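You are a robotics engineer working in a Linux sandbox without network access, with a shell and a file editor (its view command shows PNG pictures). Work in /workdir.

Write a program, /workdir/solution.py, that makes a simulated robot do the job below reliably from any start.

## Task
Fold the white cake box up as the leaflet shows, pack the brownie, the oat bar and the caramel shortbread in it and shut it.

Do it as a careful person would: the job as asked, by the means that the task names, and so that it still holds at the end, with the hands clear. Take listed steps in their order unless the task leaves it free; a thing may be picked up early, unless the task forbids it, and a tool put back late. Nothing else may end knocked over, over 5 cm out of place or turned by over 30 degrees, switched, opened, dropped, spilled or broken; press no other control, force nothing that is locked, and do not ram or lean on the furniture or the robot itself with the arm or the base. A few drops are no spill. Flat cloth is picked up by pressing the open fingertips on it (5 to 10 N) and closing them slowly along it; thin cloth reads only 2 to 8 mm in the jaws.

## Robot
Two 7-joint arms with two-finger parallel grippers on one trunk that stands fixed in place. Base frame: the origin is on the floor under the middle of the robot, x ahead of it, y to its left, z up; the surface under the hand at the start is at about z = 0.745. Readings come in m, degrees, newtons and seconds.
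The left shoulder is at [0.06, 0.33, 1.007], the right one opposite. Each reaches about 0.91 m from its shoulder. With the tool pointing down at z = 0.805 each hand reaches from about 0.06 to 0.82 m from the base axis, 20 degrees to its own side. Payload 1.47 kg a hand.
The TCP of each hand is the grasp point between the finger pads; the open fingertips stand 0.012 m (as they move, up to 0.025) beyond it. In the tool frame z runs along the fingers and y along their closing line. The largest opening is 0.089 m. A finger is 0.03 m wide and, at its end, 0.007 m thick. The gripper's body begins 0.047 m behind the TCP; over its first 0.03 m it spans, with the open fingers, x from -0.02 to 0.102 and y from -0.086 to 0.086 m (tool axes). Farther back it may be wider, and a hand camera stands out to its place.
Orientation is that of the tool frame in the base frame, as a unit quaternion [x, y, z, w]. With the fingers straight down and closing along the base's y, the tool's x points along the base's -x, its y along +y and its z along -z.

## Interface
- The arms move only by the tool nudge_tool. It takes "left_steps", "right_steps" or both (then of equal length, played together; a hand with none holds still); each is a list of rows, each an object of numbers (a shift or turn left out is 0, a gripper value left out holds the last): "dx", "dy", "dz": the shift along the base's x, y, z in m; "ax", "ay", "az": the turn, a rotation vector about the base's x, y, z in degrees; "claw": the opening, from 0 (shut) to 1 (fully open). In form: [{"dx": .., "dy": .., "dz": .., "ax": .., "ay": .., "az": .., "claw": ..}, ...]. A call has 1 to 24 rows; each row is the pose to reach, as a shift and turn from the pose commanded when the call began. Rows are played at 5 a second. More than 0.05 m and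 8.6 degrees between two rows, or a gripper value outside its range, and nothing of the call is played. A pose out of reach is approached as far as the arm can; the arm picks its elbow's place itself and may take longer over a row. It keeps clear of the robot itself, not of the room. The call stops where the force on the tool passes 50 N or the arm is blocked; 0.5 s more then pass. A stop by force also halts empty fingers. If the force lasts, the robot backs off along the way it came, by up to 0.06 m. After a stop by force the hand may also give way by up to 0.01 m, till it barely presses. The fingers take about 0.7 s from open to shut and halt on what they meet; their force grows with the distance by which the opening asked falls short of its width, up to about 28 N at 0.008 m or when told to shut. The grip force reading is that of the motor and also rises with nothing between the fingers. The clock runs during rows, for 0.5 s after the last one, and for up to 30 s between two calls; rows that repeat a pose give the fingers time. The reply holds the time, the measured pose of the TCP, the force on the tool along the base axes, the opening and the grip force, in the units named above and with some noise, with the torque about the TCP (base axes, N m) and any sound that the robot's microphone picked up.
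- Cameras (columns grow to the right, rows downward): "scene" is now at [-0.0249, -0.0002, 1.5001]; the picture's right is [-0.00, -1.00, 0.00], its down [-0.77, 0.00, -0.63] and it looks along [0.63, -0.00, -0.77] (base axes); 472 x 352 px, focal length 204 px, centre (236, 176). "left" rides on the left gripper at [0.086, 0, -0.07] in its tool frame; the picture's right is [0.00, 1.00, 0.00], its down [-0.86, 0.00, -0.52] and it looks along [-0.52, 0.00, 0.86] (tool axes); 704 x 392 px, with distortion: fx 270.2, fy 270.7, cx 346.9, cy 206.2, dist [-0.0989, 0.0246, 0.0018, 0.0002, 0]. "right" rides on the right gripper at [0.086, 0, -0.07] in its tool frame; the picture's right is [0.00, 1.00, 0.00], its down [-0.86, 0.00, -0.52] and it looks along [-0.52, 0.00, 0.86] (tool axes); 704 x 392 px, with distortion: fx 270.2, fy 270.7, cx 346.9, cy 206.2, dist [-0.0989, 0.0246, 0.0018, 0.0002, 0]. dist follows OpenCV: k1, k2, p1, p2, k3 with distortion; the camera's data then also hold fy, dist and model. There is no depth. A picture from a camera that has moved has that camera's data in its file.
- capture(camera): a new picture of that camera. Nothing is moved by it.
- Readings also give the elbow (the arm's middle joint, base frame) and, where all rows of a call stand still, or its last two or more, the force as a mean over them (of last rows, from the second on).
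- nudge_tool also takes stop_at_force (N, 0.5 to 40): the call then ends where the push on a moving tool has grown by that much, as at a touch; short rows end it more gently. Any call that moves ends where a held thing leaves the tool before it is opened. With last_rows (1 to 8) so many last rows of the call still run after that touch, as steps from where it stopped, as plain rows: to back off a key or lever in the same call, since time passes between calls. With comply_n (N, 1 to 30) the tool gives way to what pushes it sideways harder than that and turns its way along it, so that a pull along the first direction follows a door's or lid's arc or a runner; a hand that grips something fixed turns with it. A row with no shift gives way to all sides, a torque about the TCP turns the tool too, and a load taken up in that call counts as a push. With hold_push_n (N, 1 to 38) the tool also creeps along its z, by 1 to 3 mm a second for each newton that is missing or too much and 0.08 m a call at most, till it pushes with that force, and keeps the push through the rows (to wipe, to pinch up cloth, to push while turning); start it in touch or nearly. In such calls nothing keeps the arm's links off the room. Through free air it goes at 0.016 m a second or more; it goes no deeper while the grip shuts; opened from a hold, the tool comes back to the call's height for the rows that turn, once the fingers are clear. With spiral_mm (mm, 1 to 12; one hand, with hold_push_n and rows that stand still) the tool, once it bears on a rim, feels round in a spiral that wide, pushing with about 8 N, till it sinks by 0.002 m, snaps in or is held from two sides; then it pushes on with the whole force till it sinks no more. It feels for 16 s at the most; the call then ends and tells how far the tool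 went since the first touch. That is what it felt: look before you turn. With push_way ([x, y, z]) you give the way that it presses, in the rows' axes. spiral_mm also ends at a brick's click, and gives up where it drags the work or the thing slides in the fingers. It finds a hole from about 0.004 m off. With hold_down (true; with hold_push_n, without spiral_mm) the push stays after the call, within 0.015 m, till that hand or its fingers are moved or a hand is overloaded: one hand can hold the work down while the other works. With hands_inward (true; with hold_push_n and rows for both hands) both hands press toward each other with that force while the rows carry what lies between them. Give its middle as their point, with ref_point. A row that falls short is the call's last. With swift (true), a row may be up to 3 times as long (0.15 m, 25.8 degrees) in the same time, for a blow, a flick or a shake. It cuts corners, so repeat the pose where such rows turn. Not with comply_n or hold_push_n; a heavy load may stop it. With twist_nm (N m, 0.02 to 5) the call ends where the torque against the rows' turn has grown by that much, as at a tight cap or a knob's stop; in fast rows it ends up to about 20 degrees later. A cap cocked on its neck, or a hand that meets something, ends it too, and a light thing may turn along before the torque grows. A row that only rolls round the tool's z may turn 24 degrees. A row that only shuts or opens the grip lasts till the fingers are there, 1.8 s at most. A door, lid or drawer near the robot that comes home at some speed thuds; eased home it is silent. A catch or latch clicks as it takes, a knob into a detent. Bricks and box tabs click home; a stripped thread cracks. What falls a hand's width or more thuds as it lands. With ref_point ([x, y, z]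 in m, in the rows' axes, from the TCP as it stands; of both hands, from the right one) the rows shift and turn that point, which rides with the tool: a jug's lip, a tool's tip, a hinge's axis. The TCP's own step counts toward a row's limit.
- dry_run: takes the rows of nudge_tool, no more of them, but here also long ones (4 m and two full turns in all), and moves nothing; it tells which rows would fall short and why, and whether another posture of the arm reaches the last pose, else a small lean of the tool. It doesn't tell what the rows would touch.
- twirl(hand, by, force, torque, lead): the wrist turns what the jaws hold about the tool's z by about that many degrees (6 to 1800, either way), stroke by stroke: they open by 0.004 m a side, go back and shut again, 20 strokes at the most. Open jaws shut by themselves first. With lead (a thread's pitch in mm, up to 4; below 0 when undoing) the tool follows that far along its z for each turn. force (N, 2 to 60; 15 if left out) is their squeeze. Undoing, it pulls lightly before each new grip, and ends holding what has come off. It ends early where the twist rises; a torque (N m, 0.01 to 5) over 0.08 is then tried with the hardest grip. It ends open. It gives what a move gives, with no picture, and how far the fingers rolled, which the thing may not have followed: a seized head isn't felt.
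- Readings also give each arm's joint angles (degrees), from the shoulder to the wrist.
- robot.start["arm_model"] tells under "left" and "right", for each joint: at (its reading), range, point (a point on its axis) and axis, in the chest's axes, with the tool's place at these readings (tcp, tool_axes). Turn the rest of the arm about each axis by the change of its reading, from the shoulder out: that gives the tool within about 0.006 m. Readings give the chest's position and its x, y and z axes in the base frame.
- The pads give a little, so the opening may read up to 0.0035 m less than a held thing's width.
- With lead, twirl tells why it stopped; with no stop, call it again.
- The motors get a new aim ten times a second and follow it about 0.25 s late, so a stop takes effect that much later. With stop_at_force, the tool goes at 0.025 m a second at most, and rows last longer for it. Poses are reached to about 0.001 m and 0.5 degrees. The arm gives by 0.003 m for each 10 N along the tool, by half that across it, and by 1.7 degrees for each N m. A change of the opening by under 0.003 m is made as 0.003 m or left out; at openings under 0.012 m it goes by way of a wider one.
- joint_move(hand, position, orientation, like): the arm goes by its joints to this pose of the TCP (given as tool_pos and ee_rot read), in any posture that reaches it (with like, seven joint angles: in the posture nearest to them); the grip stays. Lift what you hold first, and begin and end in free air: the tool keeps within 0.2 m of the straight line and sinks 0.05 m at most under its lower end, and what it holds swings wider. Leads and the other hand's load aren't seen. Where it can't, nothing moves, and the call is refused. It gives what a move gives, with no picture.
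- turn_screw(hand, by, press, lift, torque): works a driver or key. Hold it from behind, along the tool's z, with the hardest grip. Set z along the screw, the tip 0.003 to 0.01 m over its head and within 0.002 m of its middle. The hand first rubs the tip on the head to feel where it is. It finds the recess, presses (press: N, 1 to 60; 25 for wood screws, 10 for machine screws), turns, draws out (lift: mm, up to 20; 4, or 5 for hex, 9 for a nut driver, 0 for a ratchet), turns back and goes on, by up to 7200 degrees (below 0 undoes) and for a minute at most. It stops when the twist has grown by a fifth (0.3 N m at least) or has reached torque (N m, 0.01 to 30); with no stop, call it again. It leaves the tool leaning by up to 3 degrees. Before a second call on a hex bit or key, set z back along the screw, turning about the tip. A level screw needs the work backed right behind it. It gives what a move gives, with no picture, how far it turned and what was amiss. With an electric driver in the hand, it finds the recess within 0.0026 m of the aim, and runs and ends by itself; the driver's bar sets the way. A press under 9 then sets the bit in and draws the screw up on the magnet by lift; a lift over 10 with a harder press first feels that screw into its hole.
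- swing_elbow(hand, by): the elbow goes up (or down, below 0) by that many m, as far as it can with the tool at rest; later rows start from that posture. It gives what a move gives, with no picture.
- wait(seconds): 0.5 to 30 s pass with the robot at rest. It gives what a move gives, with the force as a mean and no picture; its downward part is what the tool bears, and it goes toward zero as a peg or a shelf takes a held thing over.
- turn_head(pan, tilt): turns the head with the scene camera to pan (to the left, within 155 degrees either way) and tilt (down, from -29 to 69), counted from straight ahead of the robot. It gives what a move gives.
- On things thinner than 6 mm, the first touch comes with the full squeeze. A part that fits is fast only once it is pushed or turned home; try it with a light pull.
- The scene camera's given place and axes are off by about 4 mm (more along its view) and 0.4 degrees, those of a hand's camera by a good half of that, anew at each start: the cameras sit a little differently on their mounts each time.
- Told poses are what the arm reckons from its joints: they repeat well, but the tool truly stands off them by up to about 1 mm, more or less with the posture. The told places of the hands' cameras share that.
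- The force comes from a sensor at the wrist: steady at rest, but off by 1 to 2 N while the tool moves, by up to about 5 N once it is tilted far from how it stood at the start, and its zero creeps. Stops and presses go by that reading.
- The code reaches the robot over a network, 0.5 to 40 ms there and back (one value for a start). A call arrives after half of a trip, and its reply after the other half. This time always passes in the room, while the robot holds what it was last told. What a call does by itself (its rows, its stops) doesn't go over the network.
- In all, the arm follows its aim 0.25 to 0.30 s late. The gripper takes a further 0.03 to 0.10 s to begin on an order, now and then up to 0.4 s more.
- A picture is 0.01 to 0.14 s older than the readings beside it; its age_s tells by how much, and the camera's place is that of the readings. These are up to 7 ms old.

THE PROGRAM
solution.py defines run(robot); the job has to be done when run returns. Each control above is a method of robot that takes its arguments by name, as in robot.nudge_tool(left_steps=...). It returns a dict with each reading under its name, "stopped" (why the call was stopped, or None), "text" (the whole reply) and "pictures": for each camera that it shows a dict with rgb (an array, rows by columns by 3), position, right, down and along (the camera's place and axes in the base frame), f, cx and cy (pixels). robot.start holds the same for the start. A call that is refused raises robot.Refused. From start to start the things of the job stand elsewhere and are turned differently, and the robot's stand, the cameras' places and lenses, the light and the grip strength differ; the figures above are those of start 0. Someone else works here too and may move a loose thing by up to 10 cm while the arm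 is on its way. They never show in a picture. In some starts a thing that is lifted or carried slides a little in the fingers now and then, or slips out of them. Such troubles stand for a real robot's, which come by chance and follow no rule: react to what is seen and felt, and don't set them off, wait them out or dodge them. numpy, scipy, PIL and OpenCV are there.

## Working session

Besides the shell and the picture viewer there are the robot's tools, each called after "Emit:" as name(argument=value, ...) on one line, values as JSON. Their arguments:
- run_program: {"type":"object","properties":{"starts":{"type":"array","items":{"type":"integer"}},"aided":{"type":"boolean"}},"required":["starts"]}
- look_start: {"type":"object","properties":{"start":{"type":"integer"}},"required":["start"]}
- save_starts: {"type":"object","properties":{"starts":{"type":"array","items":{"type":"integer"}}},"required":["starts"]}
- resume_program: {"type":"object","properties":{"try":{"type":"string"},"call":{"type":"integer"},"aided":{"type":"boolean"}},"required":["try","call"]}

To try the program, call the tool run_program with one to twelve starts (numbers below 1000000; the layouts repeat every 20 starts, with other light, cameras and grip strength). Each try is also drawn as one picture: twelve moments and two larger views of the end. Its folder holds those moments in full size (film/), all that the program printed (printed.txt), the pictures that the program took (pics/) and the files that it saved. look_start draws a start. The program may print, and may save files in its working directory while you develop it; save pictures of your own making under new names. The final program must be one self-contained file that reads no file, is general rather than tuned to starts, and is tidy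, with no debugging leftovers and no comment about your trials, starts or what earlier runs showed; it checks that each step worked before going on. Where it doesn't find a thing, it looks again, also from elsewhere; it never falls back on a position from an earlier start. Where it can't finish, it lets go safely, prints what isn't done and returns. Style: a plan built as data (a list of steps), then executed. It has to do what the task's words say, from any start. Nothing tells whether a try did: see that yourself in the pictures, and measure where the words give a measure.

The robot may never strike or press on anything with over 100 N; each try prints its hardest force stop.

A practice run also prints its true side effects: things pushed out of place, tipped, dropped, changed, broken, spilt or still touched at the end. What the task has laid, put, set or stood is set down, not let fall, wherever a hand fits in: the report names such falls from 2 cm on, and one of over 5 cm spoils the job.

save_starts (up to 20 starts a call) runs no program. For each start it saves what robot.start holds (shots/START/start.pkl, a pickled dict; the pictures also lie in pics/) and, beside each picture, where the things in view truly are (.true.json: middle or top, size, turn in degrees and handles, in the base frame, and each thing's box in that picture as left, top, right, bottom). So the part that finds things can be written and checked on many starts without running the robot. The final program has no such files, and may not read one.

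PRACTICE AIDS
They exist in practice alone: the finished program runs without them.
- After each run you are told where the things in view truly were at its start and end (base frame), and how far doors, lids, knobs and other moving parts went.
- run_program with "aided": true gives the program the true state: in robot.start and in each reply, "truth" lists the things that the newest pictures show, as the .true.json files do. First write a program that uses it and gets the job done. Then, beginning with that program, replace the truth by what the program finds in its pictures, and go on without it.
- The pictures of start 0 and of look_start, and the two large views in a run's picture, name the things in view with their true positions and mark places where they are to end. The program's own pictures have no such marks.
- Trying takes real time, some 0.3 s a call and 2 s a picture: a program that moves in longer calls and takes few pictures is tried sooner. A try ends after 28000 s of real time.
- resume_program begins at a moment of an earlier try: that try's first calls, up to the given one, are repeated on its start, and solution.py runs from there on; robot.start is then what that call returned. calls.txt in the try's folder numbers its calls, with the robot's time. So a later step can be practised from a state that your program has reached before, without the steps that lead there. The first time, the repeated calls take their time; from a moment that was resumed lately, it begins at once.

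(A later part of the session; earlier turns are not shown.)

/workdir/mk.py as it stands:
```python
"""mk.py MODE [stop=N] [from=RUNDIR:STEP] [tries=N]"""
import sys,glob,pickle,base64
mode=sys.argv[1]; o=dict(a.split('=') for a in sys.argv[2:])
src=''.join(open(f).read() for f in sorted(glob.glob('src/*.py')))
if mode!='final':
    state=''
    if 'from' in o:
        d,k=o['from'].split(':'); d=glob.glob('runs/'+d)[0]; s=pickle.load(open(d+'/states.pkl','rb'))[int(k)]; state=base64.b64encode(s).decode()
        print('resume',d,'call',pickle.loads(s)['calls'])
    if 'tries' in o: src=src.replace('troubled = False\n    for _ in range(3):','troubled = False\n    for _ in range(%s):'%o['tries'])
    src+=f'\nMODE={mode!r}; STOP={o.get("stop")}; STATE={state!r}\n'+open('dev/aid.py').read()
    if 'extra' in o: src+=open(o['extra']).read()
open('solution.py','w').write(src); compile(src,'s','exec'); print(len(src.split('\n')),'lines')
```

```bash
cd /workdir; cat src/c_vision.py src/d_table.py src/e_cakes.py; cat dev/aid.py
```

```text
# ---------------------------------------------------------------- pictures

MOUNT_PLAY = {"left": (0.7, 0.07), "right": (0.7, 0.07), "scene": (1.4, 0.14)}


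class View:
    """One picture with its camera's geometry and the balls that cover the hands in it."""

    def __init__(self, name, picture, balls, mount):
        self.name, self.balls = name, balls
        self.rgb = picture["rgb"].astype(np.float32)
        red, _, blue = cv2.split(cv2.GaussianBlur(self.rgb, (0, 0), 0.7))
        self.card = np.dstack([np.log(blue + 25), np.log((blue + 25) / (red + 25))])
        self.told_eye = np.array(picture["position"]) * 1000
        self.told_axes = np.array([picture[k] for k in ("right", "down", "along")])
        self.focal = np.array([picture["f"], picture.get("fy", picture["f"])])
        self.centre = np.array([picture["cx"], picture["cy"]]) - 0.5
        self.dist = picture.get("dist", np.zeros(5))
        self.mount(mount)

    def mount(self, error):
        """Allow for the camera's shift and turn on its mount, given in its own axes."""
        self.eye = self.told_eye + error[:3] @ self.told_axes
        self.axes = Rotation.from_rotvec(np.radians(error[3:])).as_matrix() @ self.told_axes

    def pixels(self, points):
        local = (points - self.eye) @ self.axes.T
        depth = np.maximum(local[..., 2], 1e-3)
        x, y = np.clip(local[..., 0] / depth, -2, 2), np.clip(local[..., 1] / depth, -2, 2)
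        k1, k2, p1, p2, k3 = self.dist
        r2 = x * x + y * y
        gain = 1 + r2 * (k1 + r2 * (k2 + r2 * k3))
        bent = [x * gain + 2 * p1 * x * y + p2 * (r2 + 2 * x * x), y * gain + p1 * (r2 + 2 * y * y) + 2 * p2 * x * y]
        return np.stack(bent, -1) * self.focal + self.centre

    def shows(self, points, margin=4):
        """Which points lie in the picture and are not behind a hand."""
        pixels = self.pixels(points)
        seen = ((pixels > margin) & (pixels < np.array(self.rgb.shape[1::-1]) - 1 - margin)).all(-1)
        ways = points - self.eye
        lengths = (ways * ways).sum(-1)
        for centre, radius in self.balls:
            to = centre - self.eye
            t = np.clip(ways @ to / lengths, 0, 1)
            seen &= to @ to - 2 * t * (ways @ to) + t * t * lengths > radius ** 2
        return seen

    def sample(self, image, pixels):
        """Image values at a grid of pixel positions."""
        return cv2.remap(image, pixels.astype(np.float32), None, cv2.INTER_LINEAR, borderMode=cv2.BORDER_REPLICATE)

    def whiteness(self):
        """About 1 on white card, about 0 on wood and on dark things."""
        rgb = cv2.GaussianBlur(self.rgb, (0, 0), 1.5)
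        pale = (rgb[..., 2] / (rgb[..., 0] + 5) - 0.55) / 0.15
        bright = (rgb[..., 2] / np.percentile(rgb[..., 2], 98) - 0.35) / 0.2
        return np.clip(np.minimum(pale, bright), 0, 1)


def rim_points(frames, index, face):
    own = frames[RIM_PANEL[index]]
    flat = np.column_stack([RIM_POINT[index], face * CARD / 2, np.ones(len(index))])
    return np.einsum("nij,nj->ni", own, flat)[:, :3]


class Edges:
    """The box's edges that a view should show: steps from white to darker, and brown cut edges on white."""

    def __init__(self, view, box):
        frames, every = panel_frames(box), np.arange(len(RIM_PANEL))
        own = frames[RIM_PANEL]
        toward = unit(view.eye - rim_points(frames, every, np.zeros(len(every))))
        face = np.sign((toward * own[:, :3, 2]).sum(1))
        points, backs = rim_points(frames, every, face), rim_points(frames, every, -face)
        out = np.einsum("nij,nj->ni", own[:, :3, :2], RIM_NORMAL)
        along = np.cross(own[:, :3, 2], out)
        across = unit(np.cross(along, toward))
        across *= np.sign((across * out).sum(1, keepdims=True))
        pixels = view.pixels(points)
        normal = unit((view.pixels(points + along) - pixels)[:, ::-1] * [1, -1] + 1e-9)
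        scale = ((view.pixels(points + across) - pixels) * normal).sum(1)
        normal *= np.sign(scale)[:, None]
        scale = np.maximum(np.abs(scale), 0.05)
        stripe = ((view.pixels(backs) - pixels) * normal).sum(1)
        beyond = points + across * ((np.maximum(stripe, 0) + 2.5) / scale + 2 * ~RIM_CUT)[:, None]
        before, behind = (first_hit(frames, view.eye, p) for p in (points - across * 2 / scale[:, None], beyond))
        on_white = np.isfinite(behind)
        keep = view.shows(points) & view.shows(beyond) & (first_hit(frames, view.eye, points - out * 0.3) > 0.995)
        keep &= np.isfinite(before) & (before > 0.98) & (np.abs((along * toward).sum(1)) < 0.9)
        keep &= np.where(on_white, RIM_CUT & (stripe > 1) & (behind > 0.995), RIM_CUT | (stripe < 0.5))
        self.view, self.index, self.face = view, every[keep], face[keep]
        self.pixels, self.stripe = pixels[keep], np.where(on_white, stripe, 0)[keep]
        self.normal, self.slack = normal[keep], np.hypot(1, scale * np.where(RIM_CUT, 0.35, 0.7))[keep]

    def strength(self, shifts):
        """How strongly the picture shows each edge at these shifts along its normal, in units of its slack."""
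        if not len(self.index):
            return np.zeros((0, len(shifts)))

        def card(at):
            return self.view.sample(self.view.card, self.pixels[:, None] + self.normal[:, None] * at[..., None])

        shifts = shifts * self.slack[:, None]
        widen = np.where(self.stripe > 0, np.maximum(2 - self.stripe, 0) / 2, 0)[:, None]
        near, far = shifts - widen, shifts + self.stripe[:, None] + widen
        fall, rise = ((card(a) - card(b)).max(-1) for a, b in ((near - 1, near + 1), (far + 1, far - 1)))
        return np.where(self.stripe[:, None] > 0, np.minimum(fall + rise, 3 * np.minimum(fall, rise)), fall)

    def offsets(self, reach):
        """The shift at which each edge is found within reach, and how sure that is (0 to 1)."""
        shifts = np.arange(-reach, reach + 0.1, 0.25)
        strength = self.strength(shifts)
        best = (np.minimum(strength, 0.3) + 0.3 * strength) * (1 - 0.4 * (shifts / reach) ** 2)
        best[:, 1:-1] *= (strength[:, 1:-1] >= strength[:, :-2]) & (strength[:, 1:-1] >= strength[:, 2:])
        peak = best[:, 1:-1].argmax(1) + 1
        rows = np.arange(len(peak))
        return shifts[peak], np.clip((strength[rows, peak] - 0.06) / 0.12, 0, 1) * (best[rows, peak] > 0)

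    def support(self, reach):
        return np.clip((self.strength(np.arange(-reach, reach + 0.1, 0.5)).max(1, initial=0) - 0.06) / 0.12, 0, 1)

    def shifts(self, frames):
        """How far along their normals these edges lie when the panels have other frames."""
        return ((self.view.pixels(rim_points(frames, self.index, self.face)) - self.pixels) * self.normal).sum(1) / self.slack


def adjust(views, box, free, mounts=None, reaches=(10, 7, 5, 3, 2.5, 2.5)):
    """Fit entries of box to the views' edges (free tells how far each may be off); with mounts, the cameras too."""
    cameras = sorted({v.name for v in views}) if mounts is not None else []
    start = np.r_[[box[k] for k in free], np.zeros(6 * len(cameras))]
    spread = np.concatenate([list(free.values())] + [np.repeat(MOUNT_PLAY[name], 3) for name in cameras])

    def apply(values):
        for i, name in enumerate(cameras):
            mounts[name] = values[len(free) + 6 * i:][:6]
            for view in views:
                if view.name == name:
                    view.mount(mounts[name])
        return {**box, **dict(zip(free, values))}

    values = np.concatenate([start[:len(free)]] + [mounts[name] for name in cameras])
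    for reach in reaches:
        state = apply(values)
        edges = [Edges(view, state) for view in views]
        offset, sure = np.concatenate([e.offsets(reach) for e in edges], axis=1)
        nudged = (panel_frames(apply(values + 0.01 * d)) for d in np.eye(len(values)))
        slopes = np.column_stack([np.concatenate([e.shifts(frames) for e in edges]) / 0.01 for frames in nudged])
        step = np.zeros(len(values))
        for width in (reach, reach / 2, reach / 4, reach / 4):
            weighted = slopes.T * sure / (1 + ((offset - slopes @ step) / width) ** 2) ** 2
            step = np.linalg.solve(weighted @ slopes + np.diag(1 / spread ** 2),
                                   weighted @ offset + (start - values) / spread ** 2)
        values = values + step
    return apply(values)


def support(views, box, panels=PANELS, reach=1.5):
    """For each edge point of these panels that the views should show, how well they bear it out (0 to 1)."""
    numbers = [list(PANELS).index(name) for name in panels]
    return np.concatenate([e.support(reach)[np.isin(RIM_PANEL[e.index], numbers)] for e in (Edges(view, box) for view in views)])


def merit(views, box, panels=PANELS, reach=1.5):
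    return (support(views, box, panels, reach) - 0.4).sum()


def riders(name, others):
    """A panel and those that hang on it, short of the others."""
    return [name] + [rider for child, panel in PANELS.items() if panel.parent == name and child not in others
                     for rider in riders(child, others)]


def borne_out(views, box, folds=(), share=0.72):
    """Whether the views show this share of the box's edges, and each of these folds, as box has them."""
    whole, *parts = (support(views, box, panels) for panels in [PANELS] + [riders(name, folds) for name in folds])
    return len(whole) > 100 and whole.mean() > share and all(part.sum() > 0.6 * len(part) - 3 for part in parts)


def fit(views, box, moved):
    """The box near this one that suits the views best. The folds that have moved are sought at all angles if need be."""
    free = {**{name: 0.5 for name in PANELS if abs(box[name]) > 3}, **dict.fromkeys(moved, 3), **LOOSE}
    best = rival = adjust(views, box, free)
    if not moved or borne_out(views, best, moved):
        return best
    for name in moved:
        rival = max(({**rival, name: angle} for angle in np.arange(-60, 101, 3.0)),
                    key=lambda state: merit(views, state, riders(name, moved), 3) - 0.03 * abs(state[name] - box[name]))
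    return max(best, adjust(views, rival, free), key=lambda state: merit(views, state))


def search(views, box, shift, swing, step=12.0):
    """The rough poses, best first, within shift and swing of box that put it on white and a margin off it."""
    moves = np.arange(-shift, shift + 1, step)
    grid = np.stack(np.meshgrid(moves, moves, [0]), -1).reshape(-1, 1, 3)
    yaws = np.arange(-swing, swing + 1, step / 2.5)
    scores = np.zeros((len(yaws), len(grid)))
    frames, middle = panel_frames(box), np.array([box["x"], box["y"], 0])
    for view in views:
        index = np.arange(0, len(RIM_PANEL), 8)
        points = rim_points(frames, index, np.zeros(len(index)))
        out = np.einsum("nij,nj->ni", frames[RIM_PANEL[index], :3, :2], RIM_NORMAL[index]) * step
        outline = ~np.isfinite(first_hit(frames, view.eye, points + out))
        white = view.whiteness()
        for row, yaw in zip(scores, yaws):
            inner, outer = (turn("z", yaw).apply(p[outline] - middle) + middle + grid for p in (points - out, points + out))
            contrast = view.sample(white, view.pixels(inner)) - view.sample(white, view.pixels(outer))
            pixels = view.pixels(outer)
            row += (contrast * ((pixels > 0) & (pixels < white.shape[::-1])).all(-1)).sum(1)
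    best = np.argsort(-scores.max(1))[:3]
    return [{**box, "x": box["x"] + dx, "y": box["y"] + dy, "yaw": box["yaw"] + yaws[i]}
            for i in best for dx, dy, _ in [grid[scores[i].argmax(), 0]]]


# ---------------------------------------------------------------- room on the table

class Table:
    """A map of the table: where its near edge is and how far each place is from other things."""

    CELL, CORNER = 4.0, np.array([160.0, -520.0])

    def __init__(self, views, box):
        x, y = np.meshgrid(np.arange(200), np.arange(320), indexing="ij")
        cells = np.stack([x, y], -1) * self.CELL + self.CORNER
        points = np.dstack([cells, np.full(x.shape, TABLE)])
        card = np.zeros(x.shape, np.uint8)
        for panel in PANELS.values():
            outline = place(np.column_stack([panel.outline, np.zeros(len(panel.outline))]), *(box[k] for k in POSE))
            cv2.fillPoly(card, [self.cell(outline)[:, ::-1].astype(np.int32)], 1)
        seen, other = np.zeros((2, *x.shape))
        edges = []
        for view in views:
            shown, rgb = view.shows(points), view.sample(view.rgb, view.pixels(points))
            if (shown & (card > 0)).sum() < 200:
                continue
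            rgb /= np.median(rgb[shown & (card > 0)], axis=0)
            wood = (rgb[..., 2] < 0.78 * rgb[..., 0]) & (rgb[..., 0] > 0.2)
            seen, other = seen + shown, other + (shown & ~wood)
            if view.eye[0] > 420:
                top = cv2.morphologyEx((shown & wood).astype(np.uint8), cv2.MORPH_OPEN, np.ones((3, 3)))
                first, column = top.argmax(0), np.arange(top.shape[1])
                edges += list(first[(first > 3) & shown[first - 3, column] & (card[first - 3, column] == 0)])
        if len(edges) < 20:
            raise Trouble("the table's edge is not in sight")
        self.edge = self.CORNER[0] + self.CELL * (np.median(edges) - 0.5)
        taken = (other > 0.45 * seen) & (cv2.dilate(card, np.ones((5, 5))) == 0) & (cells[..., 0] > self.edge + 25)
        taken = cv2.morphologyEx(taken.astype(np.uint8), cv2.MORPH_OPEN, np.ones((5, 5)))
        self.room = cv2.distanceTransform(1 - taken, cv2.DIST_L2, 5) * self.CELL

    def cell(self, points):
        return np.clip(np.rint((points[..., :2] - self.CORNER) / self.CELL).astype(int), 0, (199, 319))

    def crowding(self, footprint, pose):
        """How far a footprint in the box frame intrudes on a margin round the other things."""
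        i, j = self.cell(place(footprint, *pose)).T
        return np.maximum(16 - self.room[i, j], 0).max()

    def best_place(self, footprint):
        """The place nearest to the arms' liking at which the footprint is free and the base well on the table."""
        def cost(pose):
            near_side_at_edge = abs(pose[0] - 140 - self.edge) < 14
            return 50 * self.crowding(footprint, pose) + 60 * near_side_at_edge + np.hypot(pose[0] - 475, pose[1] - 150)

        return min(((x, y, 0.0) for x in np.arange(self.edge + 102, 600, 4) for y in np.arange(110, 300, 4)), key=cost)

    def way(self, start, goal):
        """Poses that slide the flat blank from start to goal clear of the other things."""
        def poses(via):
            corners = np.array([start, np.add(start, (*via, 0)), goal])
            return np.concatenate([np.linspace(a, b, 12)[1:] for a, b in zip(corners, corners[1:])])

        def cost(via):
            off_table = sum(max(self.edge + 30 - place(SLIDE_POINTS, *pose)[:, 0].min(), 0) for pose in poses(via))
            return 5 * (off_table + sum(self.crowding(FLAT_PRINT, pose) for pose in poses(via))) + np.hypot(*via)

        return poses(min(((dx, dy) for dx in range(-60, 61, 20) for dy in range(0, 101, 20)), key=cost))


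def patch(x0, x1, y0, y1):
    return np.array([(x, y, 0) for x in np.linspace(x0, x1, 12) for y in np.linspace(y0, y1, 12)])


SLIDE_POINTS = np.array([(0, 117, 0), (0, -117, 0)])
FLAT_PRINT = np.column_stack([RIM_POINT, np.zeros(len(RIM_POINT))])[RIM_CUT]
FOLDING_PRINT = np.vstack([FLAT_PRINT, patch(140, 222, -5, 45), patch(-10, 10, -232, -200)])
CLOSING_PRINT = np.vstack([patch(-100, 100, -125, 0), patch(-140, 165, 0, 380)])


# ---------------------------------------------------------------- the cakes

Cake = namedtuple("Cake", "length width height squeeze slot yaw")
CAKES = {"brownie": Cake(55, 55, 24, 6.3, (-40, 26), 0),
         "oat bar": Cake(85, 45, 22, 2.7, (18, -30), 0),
         "caramel shortbread": Cake(72, 42, 22, 2.0, (30, 38), 90)}
GROUNDS = {"slate": 8.0, "wood": 0.0, "card": CARD}

# Each stuff's colour against the white card, in shade and in glint: log of red / green, blue / green, green.
COLOURS = {"brownie": ((0.20, -0.05, -1.9), (0.04, 0.02, -0.8)),
           "oat bar": ((0.43, -0.70, -1.1), (0.25, -0.30, -0.3)),
           "caramel shortbread": ((0.42, -0.22, -1.4), (0.13, 0.0, -0.4)),
           "slate": ((-0.03, 0.06, -1.5), (-0.03, 0.06, -0.55)),
           "wood": ((0.26, -0.35, -1.1), (0.16, -0.20, -0.3)),
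           "card": ((0.03, -0.05, -0.8), (0.0, 0.0, 0.2)),
           "finger": ((0.03, -0.03, -2.3), (0.0, -0.01, -1.2))}


def stuffs(view, white):
    """For each stuff a picture of how likely each pixel is to show it."""
    weights = np.float32([1, 1, 0.12])
    matt = cv2.morphologyEx(cv2.GaussianBlur(view.rgb, (0, 0), 0.7), cv2.MORPH_OPEN, np.ones((7, 7)))
    red, green, blue = cv2.split(np.log((matt + 3) / (white + 3)))
    colour = np.dstack([red - green, blue - green, green]) * weights
    likes = []
    for shade, glint in np.float32(list(COLOURS.values())) * weights:
        way = glint - shade
        nearest = shade + np.clip((colour - shade) @ way / (way @ way), 0, 1)[..., None] * way
        likes.append(np.exp(np.linalg.norm(colour - nearest, axis=2) / -0.015) + 1e-30)
    return dict(zip(COLOURS, likes / np.sum(likes, 0)))


def square(middle, reach, cell, z=0.0):
    offsets = np.arange(-int(reach / cell), int(reach / cell) + 1) * cell
    return np.stack(np.meshgrid(offsets + middle[0], offsets + middle[1], [z], indexing="ij"), -1)[:, :, 0]


def gaps(points, x, y, yaw, length, width):
    """How far points lie outside a rectangle on the table."""
    return (np.abs(turn("z", -yaw).apply(points - (x, y, 0))[:, :2]) - (length / 2, width / 2)).max(1)


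def match_cake(view, likely, name, bottoms, cell, yaws):
    """The best score and place (x, y, bottom, yaw) for a cake's footprint on a grid of points."""
    kind, tops = CAKES[name], bottoms + UP * CAKES[name].height
    below = view.sample(sum(likely[cake] for cake in CAKES), view.pixels(bottoms)) + ~view.shows(bottoms)
    solid = (2 * np.minimum(view.sample(likely[name], view.pixels(tops)), below) - 1) * view.shows(tops)
    best = (-1.0, None)
    for yaw in yaws:
        local = square((0, 0), 58, cell) @ turn("z", yaw).as_matrix()
        outside = (np.abs(local[..., :2]) - (kind.length / 2, kind.width / 2)).max(-1)
        inside = np.clip(0.5 - outside / cell, 0, 1)
        ring = np.clip(0.5 - (outside - 7) / cell, 0, 1) - inside
        scores = cv2.filter2D(solid, -1, 0.65 * inside / inside.sum() - 0.35 * ring / ring.sum(), borderType=cv2.BORDER_CONSTANT)
        if scores.max() > best[0]:
            best = scores.max(), np.r_[bottoms[np.unravel_index(scores.argmax(), scores.shape)], yaw]
    return best


def find_cake(view, white, name, middle, reach, edge):
    """A cake's place (x, y, bottom, yaw) within reach of a point and beyond the table's edge, or None."""
    likely, cells = stuffs(view, white), square(middle, reach + 50, 3, TABLE + 5)
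    _, rough = match_cake(view, likely, name, cells[cells[:, 0, 0] > edge], 3, range(0, 180, 6))
    around = square(rough, 60, 2, TABLE + 5).reshape(-1, 3)
    around = around[None, np.abs(gaps(around, *rough[[0, 1, 3]], *CAKES[name][:2]) - 10) < 5]
    ground = max(GROUNDS, key=lambda stuff: (view.sample(likely[stuff], view.pixels(around)) * view.shows(around)).sum())
    if ground != "wood":
        likely["oat bar"] = likely["oat bar"] + likely["wood"] / 2
    score, found = match_cake(view, likely, name, square(rough, 65, 1, TABLE + GROUNDS[ground]), 1, rough[3] + np.arange(-7, 8))
    return found if score > 0.48 else None




# ======== development aids (never part of the final program)
import pickle, time, base64, traceback
np.set_printoptions(precision=1, suppress=True, linewidth=200)
LOG = open("log.txt", "w"); DATA = []; STATES = {}
def log(*a): print(*a, file=LOG, flush=True)
TRUE = {"left side": "near side", "right side": "far side", "lid flap": "tuck", "left lid wing": "near wing", "right lid wing": "far wing",
        "left front ear": "near front ear", "right front ear": "far front ear", "left back ear": "near back ear", "right back ear": "far back ear"}
def ab(n): return {"lid": "lid", "tuck": "T", "far wing": "fWg", "near wing": "nWg"}.get(n) or "".join(w[0] if w in ("near", "far") else w[0].upper() for w in n.split())
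class Truth:
    T = {}; A = {}; pose = None; cakes = {}; calls = 0; step = ""; shown = {}; fresh = {}
    @classmethod
    def see(c, r):
        T = {t["name"].replace("white cake box ", ""): t for t in r.get("truth", [])}
        c.fresh = T; c.T = {**c.T, **T}
        c.A.update({TRUE.get(n, n): t["now"] for n, t in T.items() if "now" in t})
        for n in CAKES:
            if n in T: c.cakes[n] = np.r_[np.array(T[n]["centre"][:2]) * 1000, T[n]["foot_top_z"][0] * 1000, T[n]["yaw"], T[n]["tilt"]]
    @classmethod
    def frame(c, T):
        P = {"left side": (-86.5, 0), "right side": (86.5, 0), "front wall": (0, -91.6), "back wall": (0, 91.6)}
        A, B = [], []
        if "white cake box" in T: A.append((0, 0)); B.append(T["white cake box"]["centre"][:2])
        for n, p in P.items():
            if n in T: A.append(p); B.append(T[n]["pivot"][:2])
        w, l = c.A.get("back wall", 0), c.A.get("lid", 0); y = 91.6 + 51 * cs(w)[0]
        if "lid" in T: A.append((0, y)); B.append(T["lid"]["pivot"][:2])
        if "lid flap" in T: A.append((0, y + 173.2 * cs(w + l)[0])); B.append(T["lid flap"]["pivot"][:2])
        if len(A) < 2: return None
        A = np.array(A, float); B = np.array(B) * 1000; a = A - A.mean(0); b = B - B.mean(0)
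        yaw = np.degrees(np.arctan2((a[:, 0] * b[:, 1] - a[:, 1] * b[:, 0]).sum(), (a * b).sum()))
        return np.r_[B.mean(0) - turn("z", yaw).apply(np.r_[A.mean(0), 0])[:2], yaw]
_call = Arms.call
def call(self, control, **k):
    stopped = _call(self, control, **k); Truth.calls += 1; Truth.see(self.reply)
    if control != "capture":
        hs = [h for h in HANDS if h + "_steps" in k or k.get("hand") == h]
        ch = {n: v for n, v in Truth.A.items() if abs(v - Truth.shown.get(n, 0)) > 0.9}; Truth.shown.update(ch)
        b = Truth.fresh.get("white cake box")
        extra = [l[:75] if 'as much' in l else l[:170] for l in self.reply["text"].split("\n") if not l.startswith(("t:", "left_", "right_", "chest", "head pan", "stops so far")) and "joints allow" not in l]
        log(f"{Truth.calls:4d} {self.reply['t']:.0f}s", *[f"{h[0].upper()} {self.tip(h)} F{self.force(h)} w{self.measured(h).width:.1f}/{self.reply[h+'_grasp_force']:.0f} j7={self.reply[h+'_joint angles'][6]:.0f}" for h in hs],
            " ".join(f"{ab(n)}={v:.0f}" for n, v in ch.items()), f"|{self.local(np.array(b['centre'])*1000).round().astype(int)} t{b['tilt']}" if b else "", *extra)
    return stopped
Arms.call = call
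def views(self, *cameras):
    out = []
    for camera in cameras:
        r = self.robot.capture(camera=camera); p = r["pictures"][camera]; Truth.calls += 1; Truth.see(r)
        v = View(camera, p, self.balls(camera), self.mounts[camera]); out.append(v)
        v.raw = dict(name=camera, call=Truth.calls, meta={k: x for k, x in p.items() if k != "rgb"}, balls=v.balls, png=cv2.imencode(".png", p["rgb"])[1], truth=Truth.fresh)
    Truth.views = out
    return out
Job.views = views
def true_box(job, vs):
    T = {}
    for v in vs[-3:]: T.update(v.raw["truth"])
    pose = Truth.frame(T)
    return {**job.box, **Truth.A, **(dict(zip(POSE, pose)) if pose is not None else {})}
def record(job, kind, args, vs, prior):
    DATA.append(dict(kind=kind, step=Truth.step, args=args, prior=prior, views=[v.raw for v in vs], box=true_box(job, vs), cakes=dict(Truth.cakes), mounts=dict(job.mounts),
                     reply={k: x for k, x in job.reply.items() if k not in ("pictures", "truth")}, aims={h: (a.position, a.rotation.as_quat(), a.width) for h, a in job.aims.items()}))
_look, _find = Job.look, Job.find_blank
def look(self, folds=()):
    prior = {**self.box, **dict(folds)}; t = time.process_time(); ok = True
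    try: _look(self, folds)
    except Trouble: ok = False; raise
    finally:
        vs = Truth.views; record(self, "look", tuple(folds), vs, prior); T = DATA[-1]["box"]; DATA[-1]["found"] = dict(self.box)
        log("   look", "" if ok else "FAILED", self.pose, "err", self.pose - [T[k] for k in POSE], "%.2f" % support(vs, self.box).mean(), *[f"{ab(n)}={T[n]:.1f}{self.box[n]-T[n]:+.1f}" for n in folds], "%.1fs" % (time.process_time() - t))
        if MODE == "truth": self.box = T
def find_blank(self, vs):
    try: _find(self, vs)
    finally:
        record(self, "blank", (), vs, dict(self.box)); T = DATA[-1]["box"]
        log("   blank", self.pose, "err", self.pose - [T[k] for k in POSE], [round(support([v], self.box).mean(), 2) for v in vs])
_look_for = Job.look_for
def look_for(self, name, middle, reach):
    ok = _look_for(self, name, middle, reach); record(self, "cakes", (name, middle, reach), Truth.views, dict(self.box)); DATA[-1]["white"] = self.white
    log("   cake", name, self.cakes.get(name), "true", Truth.cakes.get(name), name in Truth.fresh)
    return ok
Job.look, Job.find_blank, Job.look_for = look, find_blank, look_for
def run(robot):
    job = Job(robot); Truth.see(robot.start); first = 0
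    if STATE:
        s = pickle.loads(base64.b64decode(STATE)); first = s["number"]; Truth.calls = s["calls"]; Truth.A = s["A"]; Truth.cakes = s["tc"]
        job.box, job.mounts, job.cakes, job.white, job.vacated = s["box"], s["mounts"], s["cakes"], s.get("white"), s.get("vacated")
        job.aims = {h: Aim(p, Rotation.from_quat(q), w) for h, (p, q, w) in s["aims"].items()}
        if s["table"]: job.table = Table.__new__(Table); job.table.__dict__.update(s["table"])
        job.pinned = PINS[s["pin"]] if s["pin"] is not None else None
    try:
        for number, step in list(enumerate(PLAN))[first:STOP]:
            STATES[number] = pickle.dumps(dict(number=number, calls=Truth.calls, A=Truth.A, tc=Truth.cakes, box=job.box, mounts=job.mounts, cakes=job.cakes, white=job.white, vacated=job.vacated, table=job.table and job.table.__dict__,
                aims={h: (a.position, a.rotation.as_quat(), a.width) for h, a in job.aims.items()}, pin=[p is job.pinned for p in PINS].index(True) if job.pinned else None))
            Truth.step = step.name; log(f"== {number} {step.name} (after call {Truth.calls})")
            if not carry_out(job, step):
                job.let_go(); print("FAILED", number, step.name); break
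        else: print("END", STOP)
    except Exception as e:
        log(traceback.format_exc()); print("CRASH", repr(e)[:100])
    finally:
        pickle.dump(DATA, open("data.pkl", "wb")); pickle.dump(STATES, open("states.pkl", "wb"))
PINS = [SIDE_PINS[1], SIDE_PINS[-1], FRONT_PIN, DRAG_PIN, BACK_PIN, LID_PIN]
_print = print
def print(*a, **k):
    _print(*a, **k)
    if "file" not in k: _print("!!!!", *a, file=LOG, flush=True)
```

```bash
cd /workdir; python3 mk.py vision; python3 mock.py 500 150 2>&1 | tail -8
```

```text
1515 lines
pack the brownie                         t=1158 low=  25 stretch= 627 gap= 225
    set oat bar [518. 120. 748.   0.]
pack the oat bar                         t=1249 low=  80 stretch= 622 gap= 212
    set caramel shortbread [ 742. -217.  753.  -72.]
    set caramel shortbread [530. 188. 748.  90.]
pack the caramel shortbread              t=1325 low=  73 stretch= 633 gap= 198
   trouble the tuck does not go in
shut the lid                             t=1385 low=  29 stretch= 616 gap= 136
```

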